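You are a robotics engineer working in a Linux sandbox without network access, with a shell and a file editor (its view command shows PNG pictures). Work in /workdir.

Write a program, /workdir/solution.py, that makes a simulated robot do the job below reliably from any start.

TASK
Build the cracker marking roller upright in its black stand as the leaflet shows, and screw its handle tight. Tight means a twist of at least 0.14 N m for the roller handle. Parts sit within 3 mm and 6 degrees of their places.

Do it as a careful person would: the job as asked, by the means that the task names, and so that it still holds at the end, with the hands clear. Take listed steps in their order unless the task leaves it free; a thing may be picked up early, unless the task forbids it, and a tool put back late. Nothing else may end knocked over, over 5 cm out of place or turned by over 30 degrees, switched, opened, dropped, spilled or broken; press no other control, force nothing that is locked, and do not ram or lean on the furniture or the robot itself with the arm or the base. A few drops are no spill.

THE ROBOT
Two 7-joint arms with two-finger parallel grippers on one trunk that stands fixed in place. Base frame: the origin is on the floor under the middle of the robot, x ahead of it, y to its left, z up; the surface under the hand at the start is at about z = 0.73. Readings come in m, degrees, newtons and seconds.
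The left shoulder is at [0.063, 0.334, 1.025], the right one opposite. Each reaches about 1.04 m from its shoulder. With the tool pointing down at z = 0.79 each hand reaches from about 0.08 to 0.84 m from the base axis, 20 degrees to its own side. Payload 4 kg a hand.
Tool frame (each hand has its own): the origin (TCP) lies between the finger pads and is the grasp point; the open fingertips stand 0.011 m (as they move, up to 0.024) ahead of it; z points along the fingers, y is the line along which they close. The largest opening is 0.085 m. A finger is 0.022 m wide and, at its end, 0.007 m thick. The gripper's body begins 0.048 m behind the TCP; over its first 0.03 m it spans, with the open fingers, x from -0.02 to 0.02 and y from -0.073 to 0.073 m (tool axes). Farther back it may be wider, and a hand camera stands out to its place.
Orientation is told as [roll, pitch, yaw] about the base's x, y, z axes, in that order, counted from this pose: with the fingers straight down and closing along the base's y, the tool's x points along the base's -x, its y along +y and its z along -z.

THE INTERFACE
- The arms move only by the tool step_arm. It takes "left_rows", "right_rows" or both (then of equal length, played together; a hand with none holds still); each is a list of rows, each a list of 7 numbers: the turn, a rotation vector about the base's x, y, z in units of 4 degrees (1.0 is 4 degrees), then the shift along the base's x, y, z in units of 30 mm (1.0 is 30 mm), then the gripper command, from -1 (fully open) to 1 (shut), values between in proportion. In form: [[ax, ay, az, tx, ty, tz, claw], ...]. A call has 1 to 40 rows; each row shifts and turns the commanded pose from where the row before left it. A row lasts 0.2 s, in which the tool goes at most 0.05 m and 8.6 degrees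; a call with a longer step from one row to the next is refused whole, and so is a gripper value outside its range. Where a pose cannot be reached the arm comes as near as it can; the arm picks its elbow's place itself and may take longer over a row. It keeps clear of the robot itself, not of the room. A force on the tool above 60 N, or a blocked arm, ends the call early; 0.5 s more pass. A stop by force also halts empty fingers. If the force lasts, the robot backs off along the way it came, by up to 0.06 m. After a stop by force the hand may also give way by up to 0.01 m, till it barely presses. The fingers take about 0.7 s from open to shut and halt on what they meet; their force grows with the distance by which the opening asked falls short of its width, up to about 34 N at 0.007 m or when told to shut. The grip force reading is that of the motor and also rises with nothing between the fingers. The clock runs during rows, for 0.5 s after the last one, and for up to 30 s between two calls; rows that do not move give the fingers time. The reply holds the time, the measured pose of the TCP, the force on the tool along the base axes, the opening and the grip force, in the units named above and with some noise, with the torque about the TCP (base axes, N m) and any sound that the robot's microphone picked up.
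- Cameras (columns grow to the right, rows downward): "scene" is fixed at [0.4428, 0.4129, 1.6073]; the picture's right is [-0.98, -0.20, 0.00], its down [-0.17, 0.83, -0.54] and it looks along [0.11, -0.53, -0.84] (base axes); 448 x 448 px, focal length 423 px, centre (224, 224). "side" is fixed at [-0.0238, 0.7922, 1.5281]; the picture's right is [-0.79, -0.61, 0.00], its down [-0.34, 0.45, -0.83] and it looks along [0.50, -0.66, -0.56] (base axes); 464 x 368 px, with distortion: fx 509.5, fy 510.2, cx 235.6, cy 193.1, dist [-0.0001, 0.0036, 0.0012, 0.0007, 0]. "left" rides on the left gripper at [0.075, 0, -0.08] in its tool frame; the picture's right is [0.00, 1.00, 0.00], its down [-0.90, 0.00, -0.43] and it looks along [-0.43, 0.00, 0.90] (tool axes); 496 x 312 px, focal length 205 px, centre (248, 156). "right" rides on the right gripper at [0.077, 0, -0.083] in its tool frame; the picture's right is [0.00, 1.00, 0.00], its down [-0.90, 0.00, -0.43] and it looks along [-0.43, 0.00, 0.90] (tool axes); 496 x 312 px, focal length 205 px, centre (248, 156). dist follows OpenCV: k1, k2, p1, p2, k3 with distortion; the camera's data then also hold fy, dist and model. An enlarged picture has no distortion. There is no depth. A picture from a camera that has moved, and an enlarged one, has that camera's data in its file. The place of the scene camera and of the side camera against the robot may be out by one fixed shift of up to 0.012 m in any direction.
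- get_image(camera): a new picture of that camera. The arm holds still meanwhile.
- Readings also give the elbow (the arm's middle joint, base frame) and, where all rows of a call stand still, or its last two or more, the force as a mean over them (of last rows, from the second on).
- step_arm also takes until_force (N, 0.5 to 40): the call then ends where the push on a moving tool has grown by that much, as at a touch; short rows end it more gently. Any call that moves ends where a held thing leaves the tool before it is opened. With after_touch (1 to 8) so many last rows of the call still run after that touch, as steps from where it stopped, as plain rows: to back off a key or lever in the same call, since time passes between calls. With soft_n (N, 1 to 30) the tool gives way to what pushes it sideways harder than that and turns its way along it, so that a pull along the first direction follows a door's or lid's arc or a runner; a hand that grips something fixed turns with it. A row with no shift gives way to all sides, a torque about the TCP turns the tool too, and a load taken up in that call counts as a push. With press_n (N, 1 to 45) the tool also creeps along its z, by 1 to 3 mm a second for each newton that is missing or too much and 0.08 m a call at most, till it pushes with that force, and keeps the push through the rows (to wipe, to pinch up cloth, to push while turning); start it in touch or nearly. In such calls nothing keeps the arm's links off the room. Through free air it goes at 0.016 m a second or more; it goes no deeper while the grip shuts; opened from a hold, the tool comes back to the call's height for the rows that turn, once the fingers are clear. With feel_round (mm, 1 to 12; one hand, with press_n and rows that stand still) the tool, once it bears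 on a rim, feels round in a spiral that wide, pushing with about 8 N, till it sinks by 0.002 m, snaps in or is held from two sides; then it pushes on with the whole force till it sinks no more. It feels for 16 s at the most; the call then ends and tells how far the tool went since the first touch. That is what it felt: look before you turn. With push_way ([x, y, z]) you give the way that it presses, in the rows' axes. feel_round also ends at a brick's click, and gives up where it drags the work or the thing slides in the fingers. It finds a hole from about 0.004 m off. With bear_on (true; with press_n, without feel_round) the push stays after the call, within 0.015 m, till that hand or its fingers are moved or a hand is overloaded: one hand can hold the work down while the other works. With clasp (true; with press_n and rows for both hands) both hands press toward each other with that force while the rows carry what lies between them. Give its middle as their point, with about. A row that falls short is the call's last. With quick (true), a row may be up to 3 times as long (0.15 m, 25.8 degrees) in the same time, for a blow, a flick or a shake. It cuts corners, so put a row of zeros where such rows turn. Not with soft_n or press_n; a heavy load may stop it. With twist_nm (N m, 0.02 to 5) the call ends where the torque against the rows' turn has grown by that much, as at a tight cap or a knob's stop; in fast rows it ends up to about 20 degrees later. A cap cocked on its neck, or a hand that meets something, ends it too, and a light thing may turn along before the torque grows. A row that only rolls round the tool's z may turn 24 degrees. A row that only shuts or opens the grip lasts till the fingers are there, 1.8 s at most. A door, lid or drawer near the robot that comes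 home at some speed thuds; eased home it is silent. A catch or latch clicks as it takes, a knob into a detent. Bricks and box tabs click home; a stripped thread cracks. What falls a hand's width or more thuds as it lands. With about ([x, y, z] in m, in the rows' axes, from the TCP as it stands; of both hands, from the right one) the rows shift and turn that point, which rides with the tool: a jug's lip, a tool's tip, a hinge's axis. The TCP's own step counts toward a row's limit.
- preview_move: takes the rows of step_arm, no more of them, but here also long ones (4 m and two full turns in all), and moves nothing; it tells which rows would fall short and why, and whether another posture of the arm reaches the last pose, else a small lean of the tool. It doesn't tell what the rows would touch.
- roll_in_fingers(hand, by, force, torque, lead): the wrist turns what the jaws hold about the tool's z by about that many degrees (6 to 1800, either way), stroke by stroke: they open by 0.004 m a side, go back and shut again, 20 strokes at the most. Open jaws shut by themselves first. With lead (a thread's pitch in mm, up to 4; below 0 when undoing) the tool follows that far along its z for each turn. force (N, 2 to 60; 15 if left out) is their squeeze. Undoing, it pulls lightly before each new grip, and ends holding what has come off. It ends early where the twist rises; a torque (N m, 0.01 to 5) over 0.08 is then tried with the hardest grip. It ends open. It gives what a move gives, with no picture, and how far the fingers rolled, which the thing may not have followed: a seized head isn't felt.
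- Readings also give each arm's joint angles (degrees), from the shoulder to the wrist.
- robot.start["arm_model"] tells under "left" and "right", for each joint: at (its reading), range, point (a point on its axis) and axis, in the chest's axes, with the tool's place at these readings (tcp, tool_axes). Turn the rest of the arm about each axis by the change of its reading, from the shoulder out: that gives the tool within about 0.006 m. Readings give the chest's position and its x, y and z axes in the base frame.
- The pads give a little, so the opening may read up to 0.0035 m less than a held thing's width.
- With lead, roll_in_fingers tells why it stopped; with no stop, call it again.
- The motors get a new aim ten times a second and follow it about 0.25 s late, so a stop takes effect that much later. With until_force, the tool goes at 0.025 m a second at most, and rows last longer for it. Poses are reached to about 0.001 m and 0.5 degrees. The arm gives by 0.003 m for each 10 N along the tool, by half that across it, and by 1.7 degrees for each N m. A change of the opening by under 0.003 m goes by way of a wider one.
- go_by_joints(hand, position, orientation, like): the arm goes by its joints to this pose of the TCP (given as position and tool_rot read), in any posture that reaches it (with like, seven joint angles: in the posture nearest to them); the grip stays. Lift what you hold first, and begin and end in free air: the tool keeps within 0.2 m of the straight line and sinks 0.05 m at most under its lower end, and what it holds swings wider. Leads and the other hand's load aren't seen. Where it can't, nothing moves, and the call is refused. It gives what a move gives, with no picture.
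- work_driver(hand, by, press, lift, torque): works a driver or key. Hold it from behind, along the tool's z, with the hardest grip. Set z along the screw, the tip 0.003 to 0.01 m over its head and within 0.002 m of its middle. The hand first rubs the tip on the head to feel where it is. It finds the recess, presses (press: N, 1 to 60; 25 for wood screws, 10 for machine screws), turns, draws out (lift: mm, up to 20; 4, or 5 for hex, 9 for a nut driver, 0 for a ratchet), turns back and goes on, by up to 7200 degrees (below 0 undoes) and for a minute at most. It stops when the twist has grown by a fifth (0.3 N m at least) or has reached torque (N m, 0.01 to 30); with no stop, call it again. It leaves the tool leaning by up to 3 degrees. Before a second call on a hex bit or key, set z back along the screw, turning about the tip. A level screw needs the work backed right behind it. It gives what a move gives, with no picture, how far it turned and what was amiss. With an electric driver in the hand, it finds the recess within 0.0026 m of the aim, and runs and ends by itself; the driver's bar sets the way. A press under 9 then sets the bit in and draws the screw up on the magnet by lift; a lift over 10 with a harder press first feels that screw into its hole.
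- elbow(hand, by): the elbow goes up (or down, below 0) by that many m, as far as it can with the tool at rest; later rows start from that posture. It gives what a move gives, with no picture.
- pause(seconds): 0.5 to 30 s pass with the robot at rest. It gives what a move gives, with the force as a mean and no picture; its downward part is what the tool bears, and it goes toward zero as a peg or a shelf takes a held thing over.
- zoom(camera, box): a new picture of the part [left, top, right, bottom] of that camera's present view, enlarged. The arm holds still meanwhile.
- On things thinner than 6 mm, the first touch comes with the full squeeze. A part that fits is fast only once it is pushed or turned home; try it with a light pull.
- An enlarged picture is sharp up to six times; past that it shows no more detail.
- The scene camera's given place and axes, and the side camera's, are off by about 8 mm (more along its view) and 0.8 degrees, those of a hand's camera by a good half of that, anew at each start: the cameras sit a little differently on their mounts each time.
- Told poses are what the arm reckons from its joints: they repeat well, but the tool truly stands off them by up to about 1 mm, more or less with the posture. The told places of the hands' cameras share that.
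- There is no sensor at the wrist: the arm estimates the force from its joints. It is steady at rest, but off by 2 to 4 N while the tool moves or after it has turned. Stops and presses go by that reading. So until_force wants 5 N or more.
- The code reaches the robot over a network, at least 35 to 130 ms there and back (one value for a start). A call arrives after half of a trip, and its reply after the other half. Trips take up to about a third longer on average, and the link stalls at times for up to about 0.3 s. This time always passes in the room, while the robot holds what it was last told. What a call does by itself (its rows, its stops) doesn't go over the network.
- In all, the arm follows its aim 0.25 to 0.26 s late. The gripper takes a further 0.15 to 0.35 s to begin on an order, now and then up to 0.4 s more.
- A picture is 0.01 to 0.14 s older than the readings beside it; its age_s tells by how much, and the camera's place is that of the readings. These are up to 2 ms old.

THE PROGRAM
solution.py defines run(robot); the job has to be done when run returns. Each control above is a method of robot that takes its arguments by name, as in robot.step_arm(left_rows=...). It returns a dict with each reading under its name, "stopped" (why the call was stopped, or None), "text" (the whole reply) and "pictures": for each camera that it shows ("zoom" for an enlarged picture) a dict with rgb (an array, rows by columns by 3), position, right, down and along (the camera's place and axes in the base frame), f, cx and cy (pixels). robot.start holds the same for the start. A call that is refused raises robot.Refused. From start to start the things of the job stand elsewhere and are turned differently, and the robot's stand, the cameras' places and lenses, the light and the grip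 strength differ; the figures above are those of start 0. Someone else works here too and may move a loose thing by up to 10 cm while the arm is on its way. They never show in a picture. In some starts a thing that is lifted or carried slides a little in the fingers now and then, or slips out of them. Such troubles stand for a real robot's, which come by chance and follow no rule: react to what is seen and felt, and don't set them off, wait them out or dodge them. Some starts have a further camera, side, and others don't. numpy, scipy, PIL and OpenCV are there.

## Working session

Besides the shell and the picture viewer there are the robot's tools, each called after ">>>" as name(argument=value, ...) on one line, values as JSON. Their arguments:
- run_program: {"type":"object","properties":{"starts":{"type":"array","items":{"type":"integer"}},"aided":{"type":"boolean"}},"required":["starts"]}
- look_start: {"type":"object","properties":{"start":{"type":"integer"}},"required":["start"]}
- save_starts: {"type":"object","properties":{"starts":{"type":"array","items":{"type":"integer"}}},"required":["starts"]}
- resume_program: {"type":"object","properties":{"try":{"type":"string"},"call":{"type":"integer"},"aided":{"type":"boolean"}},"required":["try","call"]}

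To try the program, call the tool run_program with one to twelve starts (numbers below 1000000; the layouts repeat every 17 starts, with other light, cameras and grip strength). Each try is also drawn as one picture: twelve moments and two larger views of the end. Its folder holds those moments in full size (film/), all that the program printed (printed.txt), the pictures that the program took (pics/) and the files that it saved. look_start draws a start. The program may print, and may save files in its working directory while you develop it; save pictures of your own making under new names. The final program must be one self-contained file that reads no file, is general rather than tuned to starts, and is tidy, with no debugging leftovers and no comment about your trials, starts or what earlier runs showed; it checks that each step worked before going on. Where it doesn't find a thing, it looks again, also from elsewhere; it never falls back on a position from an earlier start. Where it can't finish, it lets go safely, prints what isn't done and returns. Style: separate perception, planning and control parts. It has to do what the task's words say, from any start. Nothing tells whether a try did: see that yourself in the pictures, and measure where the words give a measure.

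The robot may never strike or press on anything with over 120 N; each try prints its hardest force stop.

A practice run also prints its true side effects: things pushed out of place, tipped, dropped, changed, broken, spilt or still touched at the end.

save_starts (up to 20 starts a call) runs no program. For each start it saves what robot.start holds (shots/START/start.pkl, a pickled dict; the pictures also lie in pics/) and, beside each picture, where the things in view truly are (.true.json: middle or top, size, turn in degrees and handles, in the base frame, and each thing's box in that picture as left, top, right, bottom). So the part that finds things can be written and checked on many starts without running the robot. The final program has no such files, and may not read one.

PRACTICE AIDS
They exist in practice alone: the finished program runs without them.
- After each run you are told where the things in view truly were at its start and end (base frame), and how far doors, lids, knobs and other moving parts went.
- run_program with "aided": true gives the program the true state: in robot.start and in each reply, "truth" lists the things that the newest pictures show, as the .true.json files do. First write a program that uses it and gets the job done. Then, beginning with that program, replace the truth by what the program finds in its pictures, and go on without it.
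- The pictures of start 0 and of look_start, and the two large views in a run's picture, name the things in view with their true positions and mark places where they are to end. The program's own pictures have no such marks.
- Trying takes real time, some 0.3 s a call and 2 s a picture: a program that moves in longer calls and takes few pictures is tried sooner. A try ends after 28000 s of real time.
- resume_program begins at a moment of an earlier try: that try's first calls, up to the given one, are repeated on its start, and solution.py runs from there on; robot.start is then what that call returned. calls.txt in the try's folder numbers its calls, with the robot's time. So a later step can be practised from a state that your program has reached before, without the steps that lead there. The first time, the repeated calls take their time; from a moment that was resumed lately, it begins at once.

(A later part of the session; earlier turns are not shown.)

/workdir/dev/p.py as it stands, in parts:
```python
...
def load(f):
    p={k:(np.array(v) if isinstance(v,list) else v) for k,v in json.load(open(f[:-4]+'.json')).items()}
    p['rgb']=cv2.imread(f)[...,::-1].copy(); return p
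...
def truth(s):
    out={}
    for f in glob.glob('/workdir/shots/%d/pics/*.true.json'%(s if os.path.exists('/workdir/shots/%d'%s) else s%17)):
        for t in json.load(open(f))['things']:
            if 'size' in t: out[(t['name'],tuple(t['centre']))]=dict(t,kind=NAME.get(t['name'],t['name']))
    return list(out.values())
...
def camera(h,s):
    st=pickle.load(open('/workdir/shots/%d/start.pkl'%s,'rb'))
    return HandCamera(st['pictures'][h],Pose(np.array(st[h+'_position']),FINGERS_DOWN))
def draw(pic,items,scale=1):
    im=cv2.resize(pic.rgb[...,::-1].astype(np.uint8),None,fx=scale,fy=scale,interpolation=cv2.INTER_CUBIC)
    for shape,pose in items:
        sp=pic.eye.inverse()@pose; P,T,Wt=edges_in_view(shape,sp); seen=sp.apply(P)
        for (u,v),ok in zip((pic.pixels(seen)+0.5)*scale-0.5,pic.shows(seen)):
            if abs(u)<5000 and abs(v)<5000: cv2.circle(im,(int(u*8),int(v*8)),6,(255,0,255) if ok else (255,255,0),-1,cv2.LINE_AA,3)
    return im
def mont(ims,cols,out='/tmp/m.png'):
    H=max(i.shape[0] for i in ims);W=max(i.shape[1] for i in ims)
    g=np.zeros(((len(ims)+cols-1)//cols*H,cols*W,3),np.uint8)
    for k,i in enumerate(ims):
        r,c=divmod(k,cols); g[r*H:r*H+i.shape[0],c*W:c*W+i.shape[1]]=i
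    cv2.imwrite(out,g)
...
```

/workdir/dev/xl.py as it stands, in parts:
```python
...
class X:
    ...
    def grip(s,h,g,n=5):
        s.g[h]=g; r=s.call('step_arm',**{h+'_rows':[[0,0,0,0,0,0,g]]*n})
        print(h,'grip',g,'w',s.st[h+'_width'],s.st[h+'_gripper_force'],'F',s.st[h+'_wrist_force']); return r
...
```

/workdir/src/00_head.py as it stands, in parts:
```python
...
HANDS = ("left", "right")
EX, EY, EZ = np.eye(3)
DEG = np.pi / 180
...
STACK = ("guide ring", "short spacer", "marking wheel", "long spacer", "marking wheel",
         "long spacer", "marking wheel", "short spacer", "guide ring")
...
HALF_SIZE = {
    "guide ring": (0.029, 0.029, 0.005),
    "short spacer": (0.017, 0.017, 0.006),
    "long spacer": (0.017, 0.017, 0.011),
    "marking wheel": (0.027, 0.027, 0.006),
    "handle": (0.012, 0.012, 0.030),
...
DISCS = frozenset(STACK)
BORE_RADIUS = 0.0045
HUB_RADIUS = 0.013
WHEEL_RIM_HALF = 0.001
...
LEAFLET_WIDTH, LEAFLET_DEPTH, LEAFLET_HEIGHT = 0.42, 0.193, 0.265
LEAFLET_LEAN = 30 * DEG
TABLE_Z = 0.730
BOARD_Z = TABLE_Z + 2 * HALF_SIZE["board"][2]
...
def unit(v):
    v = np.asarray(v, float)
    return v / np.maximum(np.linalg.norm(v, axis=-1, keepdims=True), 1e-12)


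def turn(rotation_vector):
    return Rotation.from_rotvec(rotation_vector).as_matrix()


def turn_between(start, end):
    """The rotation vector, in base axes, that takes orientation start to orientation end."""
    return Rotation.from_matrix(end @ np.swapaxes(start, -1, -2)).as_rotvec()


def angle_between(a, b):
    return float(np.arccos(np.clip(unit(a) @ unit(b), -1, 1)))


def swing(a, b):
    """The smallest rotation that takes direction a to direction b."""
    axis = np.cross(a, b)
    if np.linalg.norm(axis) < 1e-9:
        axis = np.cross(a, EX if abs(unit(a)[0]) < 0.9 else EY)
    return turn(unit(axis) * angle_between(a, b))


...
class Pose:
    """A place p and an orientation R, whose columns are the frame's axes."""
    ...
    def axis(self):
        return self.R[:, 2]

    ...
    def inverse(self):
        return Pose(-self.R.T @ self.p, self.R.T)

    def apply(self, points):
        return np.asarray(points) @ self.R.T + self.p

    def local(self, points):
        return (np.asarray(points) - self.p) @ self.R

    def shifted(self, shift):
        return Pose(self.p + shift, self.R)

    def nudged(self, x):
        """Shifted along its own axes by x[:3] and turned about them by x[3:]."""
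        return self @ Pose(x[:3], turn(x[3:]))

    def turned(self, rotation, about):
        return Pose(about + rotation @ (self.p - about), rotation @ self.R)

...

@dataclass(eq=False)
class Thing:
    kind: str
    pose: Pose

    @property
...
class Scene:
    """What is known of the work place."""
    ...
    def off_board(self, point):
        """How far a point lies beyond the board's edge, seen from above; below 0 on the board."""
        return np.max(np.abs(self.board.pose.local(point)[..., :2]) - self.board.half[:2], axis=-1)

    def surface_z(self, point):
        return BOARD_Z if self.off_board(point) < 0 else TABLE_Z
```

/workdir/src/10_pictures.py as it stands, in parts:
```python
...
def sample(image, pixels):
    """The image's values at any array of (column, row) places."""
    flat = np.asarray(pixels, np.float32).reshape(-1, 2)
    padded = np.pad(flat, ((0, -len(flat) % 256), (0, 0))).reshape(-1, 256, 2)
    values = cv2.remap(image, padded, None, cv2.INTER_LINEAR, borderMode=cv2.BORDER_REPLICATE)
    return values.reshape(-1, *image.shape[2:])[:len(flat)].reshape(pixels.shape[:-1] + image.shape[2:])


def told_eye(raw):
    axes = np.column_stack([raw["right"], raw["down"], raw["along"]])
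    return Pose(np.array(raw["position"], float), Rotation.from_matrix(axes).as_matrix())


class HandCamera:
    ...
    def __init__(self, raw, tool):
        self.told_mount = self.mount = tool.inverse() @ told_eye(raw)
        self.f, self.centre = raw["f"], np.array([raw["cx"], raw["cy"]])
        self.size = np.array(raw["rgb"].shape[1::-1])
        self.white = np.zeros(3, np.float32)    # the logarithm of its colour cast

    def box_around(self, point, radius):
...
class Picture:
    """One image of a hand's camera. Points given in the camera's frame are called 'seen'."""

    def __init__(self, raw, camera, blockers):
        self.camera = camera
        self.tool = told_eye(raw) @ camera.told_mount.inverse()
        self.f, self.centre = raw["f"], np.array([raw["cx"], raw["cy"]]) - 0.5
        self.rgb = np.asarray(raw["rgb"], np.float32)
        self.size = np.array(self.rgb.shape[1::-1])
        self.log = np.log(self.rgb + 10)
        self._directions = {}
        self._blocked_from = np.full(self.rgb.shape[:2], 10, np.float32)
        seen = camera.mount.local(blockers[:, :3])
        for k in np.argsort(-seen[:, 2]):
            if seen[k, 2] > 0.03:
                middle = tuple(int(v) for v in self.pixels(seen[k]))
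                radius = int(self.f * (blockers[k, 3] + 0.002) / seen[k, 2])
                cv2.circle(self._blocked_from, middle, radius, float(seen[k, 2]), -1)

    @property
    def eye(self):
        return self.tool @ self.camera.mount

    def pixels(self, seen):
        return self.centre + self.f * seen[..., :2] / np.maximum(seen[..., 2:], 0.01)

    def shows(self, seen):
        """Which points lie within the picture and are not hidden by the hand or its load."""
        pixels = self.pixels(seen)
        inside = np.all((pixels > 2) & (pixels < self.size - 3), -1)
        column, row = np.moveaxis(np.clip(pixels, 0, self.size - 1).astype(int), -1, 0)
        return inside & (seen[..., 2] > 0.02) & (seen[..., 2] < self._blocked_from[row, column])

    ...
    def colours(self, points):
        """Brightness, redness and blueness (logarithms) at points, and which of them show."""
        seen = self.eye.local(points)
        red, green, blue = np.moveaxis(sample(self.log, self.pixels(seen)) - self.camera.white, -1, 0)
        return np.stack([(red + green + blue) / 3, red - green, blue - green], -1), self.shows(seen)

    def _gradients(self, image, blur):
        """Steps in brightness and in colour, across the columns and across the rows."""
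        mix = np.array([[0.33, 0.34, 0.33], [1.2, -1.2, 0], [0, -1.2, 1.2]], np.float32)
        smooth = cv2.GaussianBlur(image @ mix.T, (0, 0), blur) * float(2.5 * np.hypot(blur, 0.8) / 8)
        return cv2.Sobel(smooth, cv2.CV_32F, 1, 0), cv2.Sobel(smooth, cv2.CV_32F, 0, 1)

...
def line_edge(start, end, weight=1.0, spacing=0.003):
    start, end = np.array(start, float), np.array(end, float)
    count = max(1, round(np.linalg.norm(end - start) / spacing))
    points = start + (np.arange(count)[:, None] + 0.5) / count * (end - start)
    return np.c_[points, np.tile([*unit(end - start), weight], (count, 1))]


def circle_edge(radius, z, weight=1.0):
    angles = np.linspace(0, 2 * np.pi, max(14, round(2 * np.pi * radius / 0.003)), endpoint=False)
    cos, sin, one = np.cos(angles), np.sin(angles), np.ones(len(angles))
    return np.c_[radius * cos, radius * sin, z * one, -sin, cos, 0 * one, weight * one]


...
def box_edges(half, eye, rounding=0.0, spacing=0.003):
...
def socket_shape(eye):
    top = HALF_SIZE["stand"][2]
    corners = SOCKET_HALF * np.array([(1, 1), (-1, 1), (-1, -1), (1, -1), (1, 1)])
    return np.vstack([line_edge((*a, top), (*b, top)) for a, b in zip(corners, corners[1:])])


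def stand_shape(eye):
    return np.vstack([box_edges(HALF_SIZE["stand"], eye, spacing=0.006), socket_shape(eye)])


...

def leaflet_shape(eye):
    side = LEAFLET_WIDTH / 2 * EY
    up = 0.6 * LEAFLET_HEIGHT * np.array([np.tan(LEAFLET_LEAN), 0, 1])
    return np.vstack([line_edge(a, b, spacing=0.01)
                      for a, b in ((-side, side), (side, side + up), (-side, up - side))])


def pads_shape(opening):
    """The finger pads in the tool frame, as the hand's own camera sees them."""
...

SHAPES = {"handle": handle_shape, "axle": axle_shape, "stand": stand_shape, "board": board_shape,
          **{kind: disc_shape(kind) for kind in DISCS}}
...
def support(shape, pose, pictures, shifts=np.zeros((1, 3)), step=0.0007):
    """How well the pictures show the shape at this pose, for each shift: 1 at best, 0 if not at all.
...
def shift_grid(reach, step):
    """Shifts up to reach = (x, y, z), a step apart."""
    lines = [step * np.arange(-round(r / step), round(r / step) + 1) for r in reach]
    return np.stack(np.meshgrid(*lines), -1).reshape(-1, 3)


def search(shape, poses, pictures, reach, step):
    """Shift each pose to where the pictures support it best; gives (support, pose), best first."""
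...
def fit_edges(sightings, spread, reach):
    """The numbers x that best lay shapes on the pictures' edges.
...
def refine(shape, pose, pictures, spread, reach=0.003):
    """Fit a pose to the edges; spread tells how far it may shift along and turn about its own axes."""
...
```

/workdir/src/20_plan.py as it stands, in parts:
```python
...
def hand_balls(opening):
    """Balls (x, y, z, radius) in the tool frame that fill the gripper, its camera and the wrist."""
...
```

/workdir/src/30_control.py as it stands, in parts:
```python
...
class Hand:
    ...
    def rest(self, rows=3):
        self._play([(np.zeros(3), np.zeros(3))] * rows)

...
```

```bash
cd /workdir; python3 - <<'E'
s=open('src/00_head.py').read()
s=s.replace('''    def surface_z(self, point):
        return BOARD_Z if self.off_board(point) < 0 else TABLE_Z
''','''    def surface_z(self, point):
        """The height of the table, the board or the stand under points."""
        z = np.where(self.off_board(point) < 0, BOARD_Z, TABLE_Z)
        if self.stand is None:
            return z
        on_stand = np.abs(self.stand.pose.local(point)[..., :2]).max(-1) < self.stand.half[0]
        return np.where(on_stand, self.stand.pose.p[2] + self.stand.half[2], z)

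    def settled(self, kind, pose):
        """The pose raised or lowered until the part just touches what lies under it."""
        points = pose.apply(hull_points(kind))
        return pose.shifted((self.surface_z(points) - points[:, 2]).max() * EZ)
''')
s=s.replace('''@dataclass(eq=False)
class Thing:
    kind: str
    pose: Pose
''','''def upright(place, yaw=0.0):
    return Pose(np.array(place, float), turn(yaw * EZ))


def circle(radius, z, count):
    angles = np.linspace(0, 2 * np.pi, count, endpoint=False)
    return np.c_[radius * np.cos(angles), radius * np.sin(angles), np.full(count, z)]


def hull_points(kind):
    """The points of a part, in its own frame, on which it can rest."""
    radius, _, half = HALF_SIZE[kind]
    if kind not in DISCS:
        return np.array([(x, y, z) for x in (-1, 1) for y in (-1, 1) for z in (-1, 0, 1)]) * HALF_SIZE[kind]
    rim_half = WHEEL_RIM_HALF if kind == "marking wheel" else half
    rings = (radius, rim_half), (HUB_RADIUS, half), (BORE_RADIUS, half)
    return np.vstack([circle(r, side * z, 24) for r, z in rings for side in (-1, 1)])


@dataclass(eq=False)
class Thing:
    kind: str
    pose: Pose
    hole_known: bool = False    # of the handle: whether its pose is known to point the right way
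''')
open('src/00_head.py','w').write(s)

s=open('src/10_pictures.py').read()
s=s.replace("        self.white = np.zeros(3, np.float32)    # the logarithm of its colour cast\n","")
s=s.replace('''        self._directions = {}
        self._blocked_from = np.full(self.rgb.shape[:2], 10, np.float32)
        seen = camera.mount.local(blockers[:, :3])
        for k in np.argsort(-seen[:, 2]):
            if seen[k, 2] > 0.03:
                middle = tuple(int(v) for v in self.pixels(seen[k]))
                radius = int(self.f * (blockers[k, 3] + 0.002) / seen[k, 2])
                cv2.circle(self._blocked_from, middle, radius, float(seen[k, 2]), -1)

    @property
    def eye(self):
        return self.tool @ self.camera.mount
''','''        self.colour = (self.log @ self.TO_COLOUR.T).astype(np.float32)
        self._directions = {}
        self.hidden_beyond = np.full(self.rgb.shape[:2], 10, np.float32)

    @property
    def eye(self):
        return self.tool @ self.camera.mount

    def hide_behind_balls(self, centres, radii):
        depths, seen = self.hidden_beyond.copy(), self.eye.local(centres)
        for k in np.argsort(-seen[:, 2]):
            if seen[k, 2] > 0.03:
                middle = tuple(int(v) for v in self.pixels(seen[k]))
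                radius = int(self.f * (radii[k] + 0.001) / seen[k, 2])
                cv2.circle(depths, middle, radius, float(seen[k, 2]), -1)
        self.hidden_beyond = np.minimum(self.hidden_beyond, depths)

    def hide_polygon(self, corners):
        cv2.fillConvexPoly(self.hidden_beyond, self.pixels(self.eye.local(corners)).astype(np.int32), 0)

    def take_for_grey(self, points):
        """Count colours from now on against the typical colour at these points."""
        colours, shown = self.colours(points)
        if shown.any():
            self.colour -= np.median(colours[shown], 0)

    def ray(self, pixel):
        return self.eye.R @ np.append((np.array(pixel) - self.centre) / self.f, 1)
''')
s=s.replace('''    def __init__(self, raw, camera, blockers):
        self.camera = camera
        self.tool = told_eye(raw) @ camera.told_mount.inverse()
''','''    TO_COLOUR = np.array([[1 / 3, 1 / 3, 1 / 3], [1, -1, 0], [0, -1, 1]])

    def __init__(self, raw, camera, tcp):
        self.camera = camera
        self.tool = Pose(tcp, told_eye(raw).R @ camera.told_mount.R.T)
''')
s=s.replace("self._blocked_from[row, column]","self.hidden_beyond[row, column]")
s=s.replace('''        red, green, blue = np.moveaxis(sample(self.log, self.pixels(seen)) - self.camera.white, -1, 0)
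        return np.stack([(red + green + blue) / 3, red - green, blue - green], -1), self.shows(seen)
''','''        return sample(self.colour, self.pixels(seen)), self.shows(seen)
''')
s=s.replace('''        mix = np.array([[0.33, 0.34, 0.33], [1.2, -1.2, 0], [0, -1.2, 1.2]], np.float32)
        smooth = cv2.GaussianBlur(image @ mix.T, (0, 0), blur) * float(2.5 * np.hypot(blur, 0.8) / 8)
''','''        gain = np.array([1, 1.2, 1.2]) * 2.5 * np.hypot(blur, 0.8) / 8
        smooth = cv2.GaussianBlur((image @ self.TO_COLOUR.T * gain).astype(np.float32), (0, 0), blur)
''')
s=s.replace('''    angles = np.linspace(0, 2 * np.pi, max(14, round(2 * np.pi * radius / 0.003)), endpoint=False)
    cos, sin, one = np.cos(angles), np.sin(angles), np.ones(len(angles))
    return np.c_[radius * cos, radius * sin, z * one, -sin, cos, 0 * one, weight * one]
''','''    points = circle(radius, z, max(14, round(2 * np.pi * radius / 0.003)))
    return np.c_[points, np.cross(EZ, points) / radius, np.full(len(points), weight)]
''')
s=s.replace('''def leaflet_shape(eye):
    side = LEAFLET_WIDTH / 2 * EY
    up = 0.6 * LEAFLET_HEIGHT * np.array([np.tan(LEAFLET_LEAN), 0, 1])
    return np.vstack([line_edge(a, b, spacing=0.01)
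                      for a, b in ((-side, side), (side, side + up), (-side, up - side))])


''','')
open('src/10_pictures.py','w').write(s)
E
cat > src/11_find.py <<'E'
# ======================================================================================
# Perception: finding the things
# ======================================================================================

# Brightness, redness and blueness against the grey board: the usual values and their spread.
RED = (-0.1, 0.75, -0.2), (0.6, 0.27, 0.15)
COLOURS = {
    "guide ring": ((0.05, -0.27, -0.42), (0.5, 0.12, 0.18)),
    "short spacer": ((-0.45, 0.29, -0.17), (0.4, 0.11, 0.12)),
    "long spacer": ((0.22, 0.21, -0.36), (0.33, 0.09, 0.10)),
    "marking wheel": ((0.68, 0.0, 0.02), (0.28, 0.08, 0.10)),
    "handle": RED,
    "axle": RED,
}
WELL_SEEN = 0.42    # the least support for a thing to count as seen
ON_THE_FLAT = (0.004, 0.004, 0, 0, 0, 4 * DEG)    # spreads for a thing that can only slide and turn


def best_fit(shape, guesses, pictures, reach, step, spread, keep=3):
    """Search about each guess, refine the few best, and give (support, pose) of the very best."""
    fits = []
    for _, pose in search(shape, guesses, pictures, reach, step)[:keep]:
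        pose = refine(shape, pose, pictures, spread, max(step, 0.0015))
        fits.append((support(shape, pose, pictures)[0], pose))
    return max(fits, key=lambda entry: entry[0])


def calibrate(camera, pad_picture, opening, board=None, pictures=()):
    """Find a camera's true place by its hand's pads and, if given, by the board's edges.

    Gives whether the pads are seen.
    """
    pads, tool = pads_shape(opening), pad_picture.tool
    if board is None:
        camera.mount = camera.told_mount
        _, found = search(pads, [tool], [pad_picture], (0.014, 0.012, 0.016), 0.002)[0]
        camera.mount = camera.mount.shifted(-tool.local(found.p))

    def sightings(x):
        from_tool = camera.mount.nudged(x[:6]).inverse()
        return [(pad_picture, pads, from_tool)] + [
            (picture, board_shape, from_tool @ picture.tool.inverse() @ board.pose.nudged(x[6:]))
            for picture in pictures]

    spread = [0.003] * 3 + [0.8 * DEG] * 3 + [0.008, 0.008, 0.0003, 0, 0, 1 * DEG]
    for reach in (0.006 if pictures else 0.002, 0.002):
        camera.mount = camera.mount.nudged(fit_edges(sightings, spread, reach)[:6])
    return support(pads, tool, [pad_picture])[0] > 0.5


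def find_board(pictures):
    middle = 0.5, -0.08, BOARD_Z - HALF_SIZE["board"][2]
    guesses = [upright(middle, yaw * DEG) for yaw in range(-12, 13, 2)]
    score, pose = best_fit(board_shape, guesses, pictures, (0.2, 0.22, 0), 0.012,
                           (0.01, 0.01, 0, 0, 0, 2 * DEG))
    return Thing("board", pose) if score > 0.3 else None


def leaflet_face(across, up):
    """Points of the leaflet's face in its frame, by their place across it and their height."""
    across, up = np.broadcast_arrays(across, up)
    return np.stack([up * np.tan(LEAFLET_LEAN), across, up], -1)


def find_leaflet(board, pictures):
    """The leaflet beyond the board, by how much whiter it is inside its outline than outside."""
    across, up, side = np.linspace(-0.2, 0.2, 30), np.linspace(0.01, 0.12, 8), LEAFLET_WIDTH / 2
    inside, outside = (np.vstack([leaflet_face(across, inset), leaflet_face(side - inset, up),
                                  leaflet_face(inset - side, up)]) for inset in (0.005, -0.005))
    shifts = shift_grid((0.09, 0.22, 0), 0.006)
    middle = np.append(board.pose.apply(0.27 * EX)[:2], TABLE_Z)
    best = 0.1, None
    for yaw in np.arange(-24, 25, 2) * DEG:
        pose, total, count = upright(middle, yaw), 0, 0
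        for picture in pictures:
            (inner, shown), (outer, also_shown) = (picture.colours(pose.apply(points) + shifts[:, None])
                                                   for points in (inside, outside))
            whiter = np.clip((inner - outer) @ (1, -1, 2), -0.1, 0.4) * (inner[..., 0] > 0)
            total = total + (whiter * shown * also_shown).sum(1)
            count = count + (shown * also_shown).sum(1)
        scores = total / np.maximum(count, len(inside))
        if scores.max() > best[0]:
            best = scores.max(), pose.shifted(shifts[scores.argmax()])
    return best[1]


def fit_stand(guesses, pictures, is_empty):
    shape = stand_shape if is_empty else block_shape
    guesses = [pose.nudged([0, 0, 0, 0, 0, yaw * DEG]) for pose in guesses for yaw in (-5, 0, 5)]
    return best_fit(shape, guesses, pictures, (0.012, 0.012, 0), 0.002, ON_THE_FLAT)


def find_stand(scene, pictures):
    is_empty = scene.stack_height is None
    rise = scene.board.half[2] + HALF_SIZE["stand"][2]
    places = scene.board.pose.apply(shift_grid((0.2, 0.4, 0), 0.1) + rise * EZ)
    guesses = [upright(place, yaw * DEG) for place in places for yaw in range(0, 90, 15)]
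    rough = search(stand_shape if is_empty else block_shape, guesses, pictures, (0.05, 0.05, 0), 0.01)
    score, pose = fit_stand([pose for _, pose in rough[:10]], pictures, is_empty)
    return Thing("stand", pose) if score > 0.3 else None


def likeness(colours, kind):
    usual, spread = COLOURS[kind]
    return np.exp(-(((colours - usual) / spread) ** 2).sum(-1) / 2).astype(np.float32)


def colour_spots(kind, picture, scene):
    """Places on the table where a picture taken from above has a spot of this part's colour."""
    def blurred(image, size):
        return cv2.GaussianBlur(image, (0, 0), size * picture.f / (picture.eye.p[2] - BOARD_Z))

    radius, _, half_length = HALF_SIZE[kind]
    alike, brightness = likeness(picture.colour, kind), picture.colour[..., 0]
    response = blurred(alike, 0.55 * radius) - 0.7 * blurred(alike, 1.6 * radius)
    if kind in DISCS:
        bore = blurred(brightness, 2 * BORE_RADIUS) - blurred(brightness, 0.6 * BORE_RADIUS)
        response += np.clip(bore, 0, 0.5) * blurred(alike, 0.55 * radius)
    peaks = (response >= cv2.dilate(response, np.ones((21, 21)))) & (response > 0.1)
    rows, columns = np.nonzero(peaks & (picture.hidden_beyond > 1))
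    spots = []
    for k in np.argsort(-response[rows, columns]):
        ray = picture.ray((columns[k], rows[k]))
        for surface in (BOARD_Z + 2 * HALF_SIZE["stand"][2], BOARD_Z, TABLE_Z):
            place = picture.eye.p + ray * (surface + min(half_length, 0.018) - picture.eye.p[2]) / ray[2]
            if scene.surface_z(place) > surface - 0.001:
                break
        if scene.off_board(place) < 0.3:
            spots.append(place)
    return spots[:8]


def colour_match(kind, pose, pictures):
    """How much the part's colour fills its outline, less a share of how much it surrounds it."""
    radius, _, half_length = HALF_SIZE[kind]
    inner, outer = [], []
    for picture in pictures:
        eye = pose.local(picture.eye.p)
        if kind in DISCS:
            inside = circle(0.65 * radius, 0.7 * half_length * np.sign(eye[2]), 12)
        else:
            inside = np.vstack([circle(0.005, z, 4) for z in (-0.02, 0, 0.02)])
        around = circle(0.012 + np.hypot(radius, half_length), 0, 16) @ swing(EZ, unit(eye)).T
        for points, values in ((inside, inner), (around, outer)):
            colours, shown = picture.colours(pose.apply(points))
            values += list(likeness(colours[shown], kind))
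    return np.mean(inner or [0]) - 0.5 * np.mean(outer or [0])


def resting_poses(kind, place, scene):
    """The ways in which a part can lie at a place."""
    if kind in DISCS:
        tilts = [(0, 0)] + [(tilt, yaw) for tilt in (18, 34) for yaw in range(0, 360, 45)]
        tilts += [(90, yaw) for yaw in range(0, 180, 20) if "spacer" in kind]
    else:
        tilts = [(0, yaw) for yaw in range(0, 90, 15)] + [(90, yaw) for yaw in range(0, 180, 12)]
    return [scene.settled(kind, Pose(place, scene.board.pose.R @ turn(yaw * DEG * EZ) @ turn(tilt * DEG * EY)))
            for tilt, yaw in tilts]


def fit_resting(kind, guesses, pictures, scene, reach, step):
    """The best pose of a part that rests on something; one that lies almost level is set level."""
    shape = SHAPES[kind]
    spread = np.array([0.003, 0.003, 0.003, 6 * DEG, 6 * DEG, 0 if kind in DISCS else 5 * DEG])
    score, pose = best_fit(shape, guesses, pictures, (reach, reach, 0), step, spread)
    upmost = np.abs(pose.R[2]).argmax()
    up = pose.R[:, upmost] * np.sign(pose.R[2, upmost])
    if kind in DISCS and upmost != 2:
        up = unit(EZ - pose.axis * pose.axis[2])
    if angle_between(up, EZ) < 14 * DEG:
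        level = scene.settled(kind, pose.turned(swing(up, EZ), pose.p))
        to_part = upright(level.p).inverse() @ level
        flat_shape = moved_shape(shape, to_part)
        level_score, flat = best_fit(flat_shape, [upright(level.p)], pictures, (0.004, 0.004, 0), 0.001, ON_THE_FLAT)
        if level_score > score - 0.06:
            return level_score, flat @ to_part
    return score, pose


def with_rod(grip, pictures):
    """The pose of a red grip turned toward the end at which a rod is best seen, and its support."""
    guesses = [grip.nudged([0, 0, 0, flip, 0, 0]).turned(turn(yaw * DEG * EZ), grip.p)
               for flip in (0, np.pi) for yaw in np.arange(-4, 4.1, 0.5)]
    return search(rod_shape, guesses, pictures, (0, 0, 0), 0.001)[0]


def find_loose(wanted, pictures, scene):
    """The best sightings of the wanted parts, which may name a kind several times."""
    sightings = []
    for kind in sorted({"handle" if kind == "axle" else kind for kind in wanted}):
        tried = []
        for place in (spot for picture in pictures for spot in colour_spots(kind, picture, scene)):
            if any(np.linalg.norm(place - other) < 0.012 for other in tried):
                continue
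            tried.append(place)
            views = [picture for picture in pictures if picture.shows(picture.eye.local(place))] or pictures
            guesses = resting_poses(kind, place, scene)
            score, pose = fit_resting(kind, guesses, views, scene, 0.015, 0.003)
            match, found = colour_match(kind, pose, views), Thing(kind, pose)
            if kind == "handle" and "axle" in wanted and abs(pose.axis[2]) < 0.5:
                rod_score, rod_pose = with_rod(pose, pictures)
                found = Thing("axle", rod_pose) if rod_score > 0.25 else found
            if score > WELL_SEEN and match > 0.1:
                sightings.append((score + 0.4 * match, found))
    things, missing = [], list(wanted)
    for _, thing in sorted(sightings, key=lambda entry: -entry[0]):
        apart = all(np.linalg.norm(thing.pose.p - other.pose.p) > 0.75 * (thing.half[0] + other.half[0])
                    for other in things)
        if apart and thing.kind in missing:
            missing.remove(thing.kind)
            things.append(thing)
    return things


def read_survey(scene, pictures, wanted):
    """Bring the scene up to date from pictures of the whole board."""
    for picture in pictures:
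        picture.take_for_grey(scene.board.pose.apply(shift_grid((0.14, 0.34, 0), 0.02)))
    if scene.leaflet is None:
        scene.leaflet = find_leaflet(scene.board, pictures)
    if scene.leaflet is not None:
        side = LEAFLET_WIDTH / 2
        corners = leaflet_face([-side, side, side, -side], [0.004, 0.004, LEAFLET_HEIGHT, LEAFLET_HEIGHT])
        for picture in pictures:
            picture.hide_polygon(scene.leaflet.apply(corners))
    scene.stand = find_stand(scene, pictures)
    if scene.stand is not None and scene.stack_height is not None:
        heights = np.arange(-0.02, scene.stack_height + 0.001, 0.005)
        radii = np.where(heights < 0, 0.017, 0.03) if scene.stack_height else np.full(len(heights), 0.017)
        for picture in pictures:
            picture.hide_behind_balls(scene.shoulder + np.outer(heights, EZ), radii)
    scene.loose = find_loose(wanted, pictures, scene)


E
python3 - <<'E'
s=open('/workdir/src/10_pictures.py').read()
s=s.replace('''def stand_shape(eye):
    return np.vstack([box_edges(HALF_SIZE["stand"], eye, spacing=0.006), socket_shape(eye)])
''','''def block_shape(eye):
    return box_edges(HALF_SIZE["stand"], eye, spacing=0.006)


def stand_shape(eye):
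    return np.vstack([block_shape(eye), socket_shape(eye)])
''')
s=s.replace('''SHAPES = {''','''def moved_shape(shape, pose):
    """A shape set at a pose within another frame."""
    def edges(eye):
        own = shape(pose.local(eye))
        return np.c_[pose.apply(own[:, :3]), own[:, 3:6] @ pose.R.T, own[:, 6]]
    return edges


SHAPES = {''')
open('/workdir/src/10_pictures.py','w').write(s)
s=open('/workdir/src/00_head.py').read()
s=s.replace("return self @ Pose(x[:3], turn(x[3:]))","return self @ Pose(np.array(x[:3], float), turn(x[3:]))")
open('/workdir/src/00_head.py','w').write(s)
E
cat >> dev/p.py <<'E'
def oldpic(f,cam,w=0.085,hide=True):
    raw=load(f); tool=told_eye(raw)@cam.told_mount.inverse(); p=Picture(raw,cam,tool.p)
    if hide: b=hand_balls(w); p.hide_behind_balls(p.tool.apply(b[:,:3]),b[:,3])
    return p
def compare(scene,T,quiet=False):
    out=[]
    for t in T:
        k=t['kind']
        if k not in HALF_SIZE: continue
        c=[x for x in scene.loose+[scene.stand,scene.board] if x is not None and x.kind==k]
        pos=lambda x:x.pose.p+(0.07*x.pose.axis if k=='axle' else 0)
        if not c: out.append('%s MISSING'%k); continue
        x=min(c,key=lambda x:np.linalg.norm(pos(x)-t['centre'])); e=(pos(x)-t['centre'])*1000; tl=np.degrees(min(x.tilt,np.pi-x.tilt))
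        if not quiet or np.abs(e).max()>quiet or abs(tl-t['tilt'])>6: out.append('%s %s t%d/%d'%(k[:7],e.round(1),round(tl),t['tilt']))
    return out
E
cat > /tmp/t7.py <<'E'
exec(open('/workdir/dev/p.py').read())
ims=[]
for s in (17,19,21,22,24,26,29,30,31):
    fs=sorted(glob.glob('runs/011_start%d/pics/*zoom.png'%s)); T=truth(s); t=time.time()
    cams={h:camera(h,s) for h in HANDS}; P={}; F={}
    for h,k in (('right',0),('left',3)):
        F[h]=oldpic(fs[k+2],cams[h],hide=False); calibrate(cams[h],F[h],0.085)
        P[h]=[oldpic(f,cams[h]) for f in fs[k:k+2]]
    pics=P['left']+P['right']; sc=Scene(board=find_board(pics))
    for h in HANDS: calibrate(cams[h],F[h],0.085,sc.board,P[h])
    sc.board=find_board(pics)
    read_survey(sc,pics,['axle','handle',*STACK])
    lf=[(x['centre'],x['yaw']) for x in T if x['kind']=='leaflet']
    print(s,'t %.1f'%(time.time()-t),len(sc.loose),'leaflet',sc.leaflet and (sc.leaflet.p,np.degrees(turn_between(np.eye(3),sc.leaflet.R))[2].round()),lf); print('    ',compare(sc,T,5))
    if s in(19,24): ims+=[draw(p,[(SHAPES[x.kind],x.pose) for x in sc.loose+[sc.stand]]) *np.where(p.hidden_beyond>1,1,0.6)[...,None] for p in pics]
mont([i.astype(np.uint8) for i in ims],3)
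E
python3 /tmp/t7.py
```

```text
17 t 19.7 11 leaflet (array([ 0.8406, -0.0795,  0.73  ]), np.float64(-4.0)) []
     ['guide r [ 5.  -5.6  0. ] t0/0', 'short s [ 4.  -5.5  0. ] t0/0', 'handle [ 3.5 -5.4  0. ] t90/90']
19 t 17.2 11 leaflet (array([ 0.737 , -0.1579,  0.73  ]), np.float64(10.0)) [([0.827, -0.138, 0.863], -80.0)]
     ['axle [ 343.3 -452.7  -10. ] t90/90', 'short s [  95.7 -106.1    3. ] t90/38', 'handle [-127.3  228.4   -3. ] t2/0']
21 t 19.1 11 leaflet (array([ 0.7443, -0.0337,  0.73  ]), np.float64(2.0)) [([0.843, -0.027, 0.863], -89.0)]
     []
22 t 16.7 11 leaflet (array([ 0.8293, -0.1287,  0.73  ]), np.float64(12.0)) []
     ['stand [ 8.  -1.4  0. ] t0/0', 'axle [ 5.4 -1.4 -0. ] t90/90', 'guide r [ 6.5 -1.7  4.7] t1/0', 'short s [ 7.  -1.2  0. ] t0/0', 'marking [ 7.3 -1.4  0. ] t0/0', 'long sp [ 5.  -2.3  0. ] t0/0', 'marking [ 5.4 -0.9  0. ] t0/0', 'long sp [11.  -0.1  0.2] t23/24', 'marking [ 8.3 -0.1  0. ] t0/0', 'short s [ 5.7 -1.3  2. ] t0/35', 'guide r [ 7.  -2.2  3.5] t18/16', 'handle [ 6.6 -0.4  0. ] t0/0', 'board [ 7.3 -2.   0. ] t0/0']
24 t 14.1 11 leaflet (array([0.7944, 0.0746, 0.73  ]), np.float64(-4.0)) []
     ['guide r [ 2.  -1.3  2.1] t16/0', 'handle [-2.1  1.  10. ] t90/90']
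26 t 15.4 11 leaflet (array([ 0.733 , -0.1716,  0.73  ]), np.float64(0.0)) [([0.833, -0.172, 0.863], -91.0)]
     []
29 t 14.6 11 leaflet (array([ 0.7266, -0.0301,  0.73  ]), np.float64(-2.0)) []
     []
30 t 16.3 11 leaflet (array([ 0.7611, -0.2784,  0.73  ]), np.float64(4.0)) [([0.859, -0.272, 0.863], -85.0)]
     ['long sp [ 0.3  3.  -6.2] t18/22']
31 t 15.6 11 leaflet (array([ 0.6365, -0.2024,  0.73  ]), np.float64(14.0)) [([0.726, -0.175, 0.863], -77.0)]
     []
```

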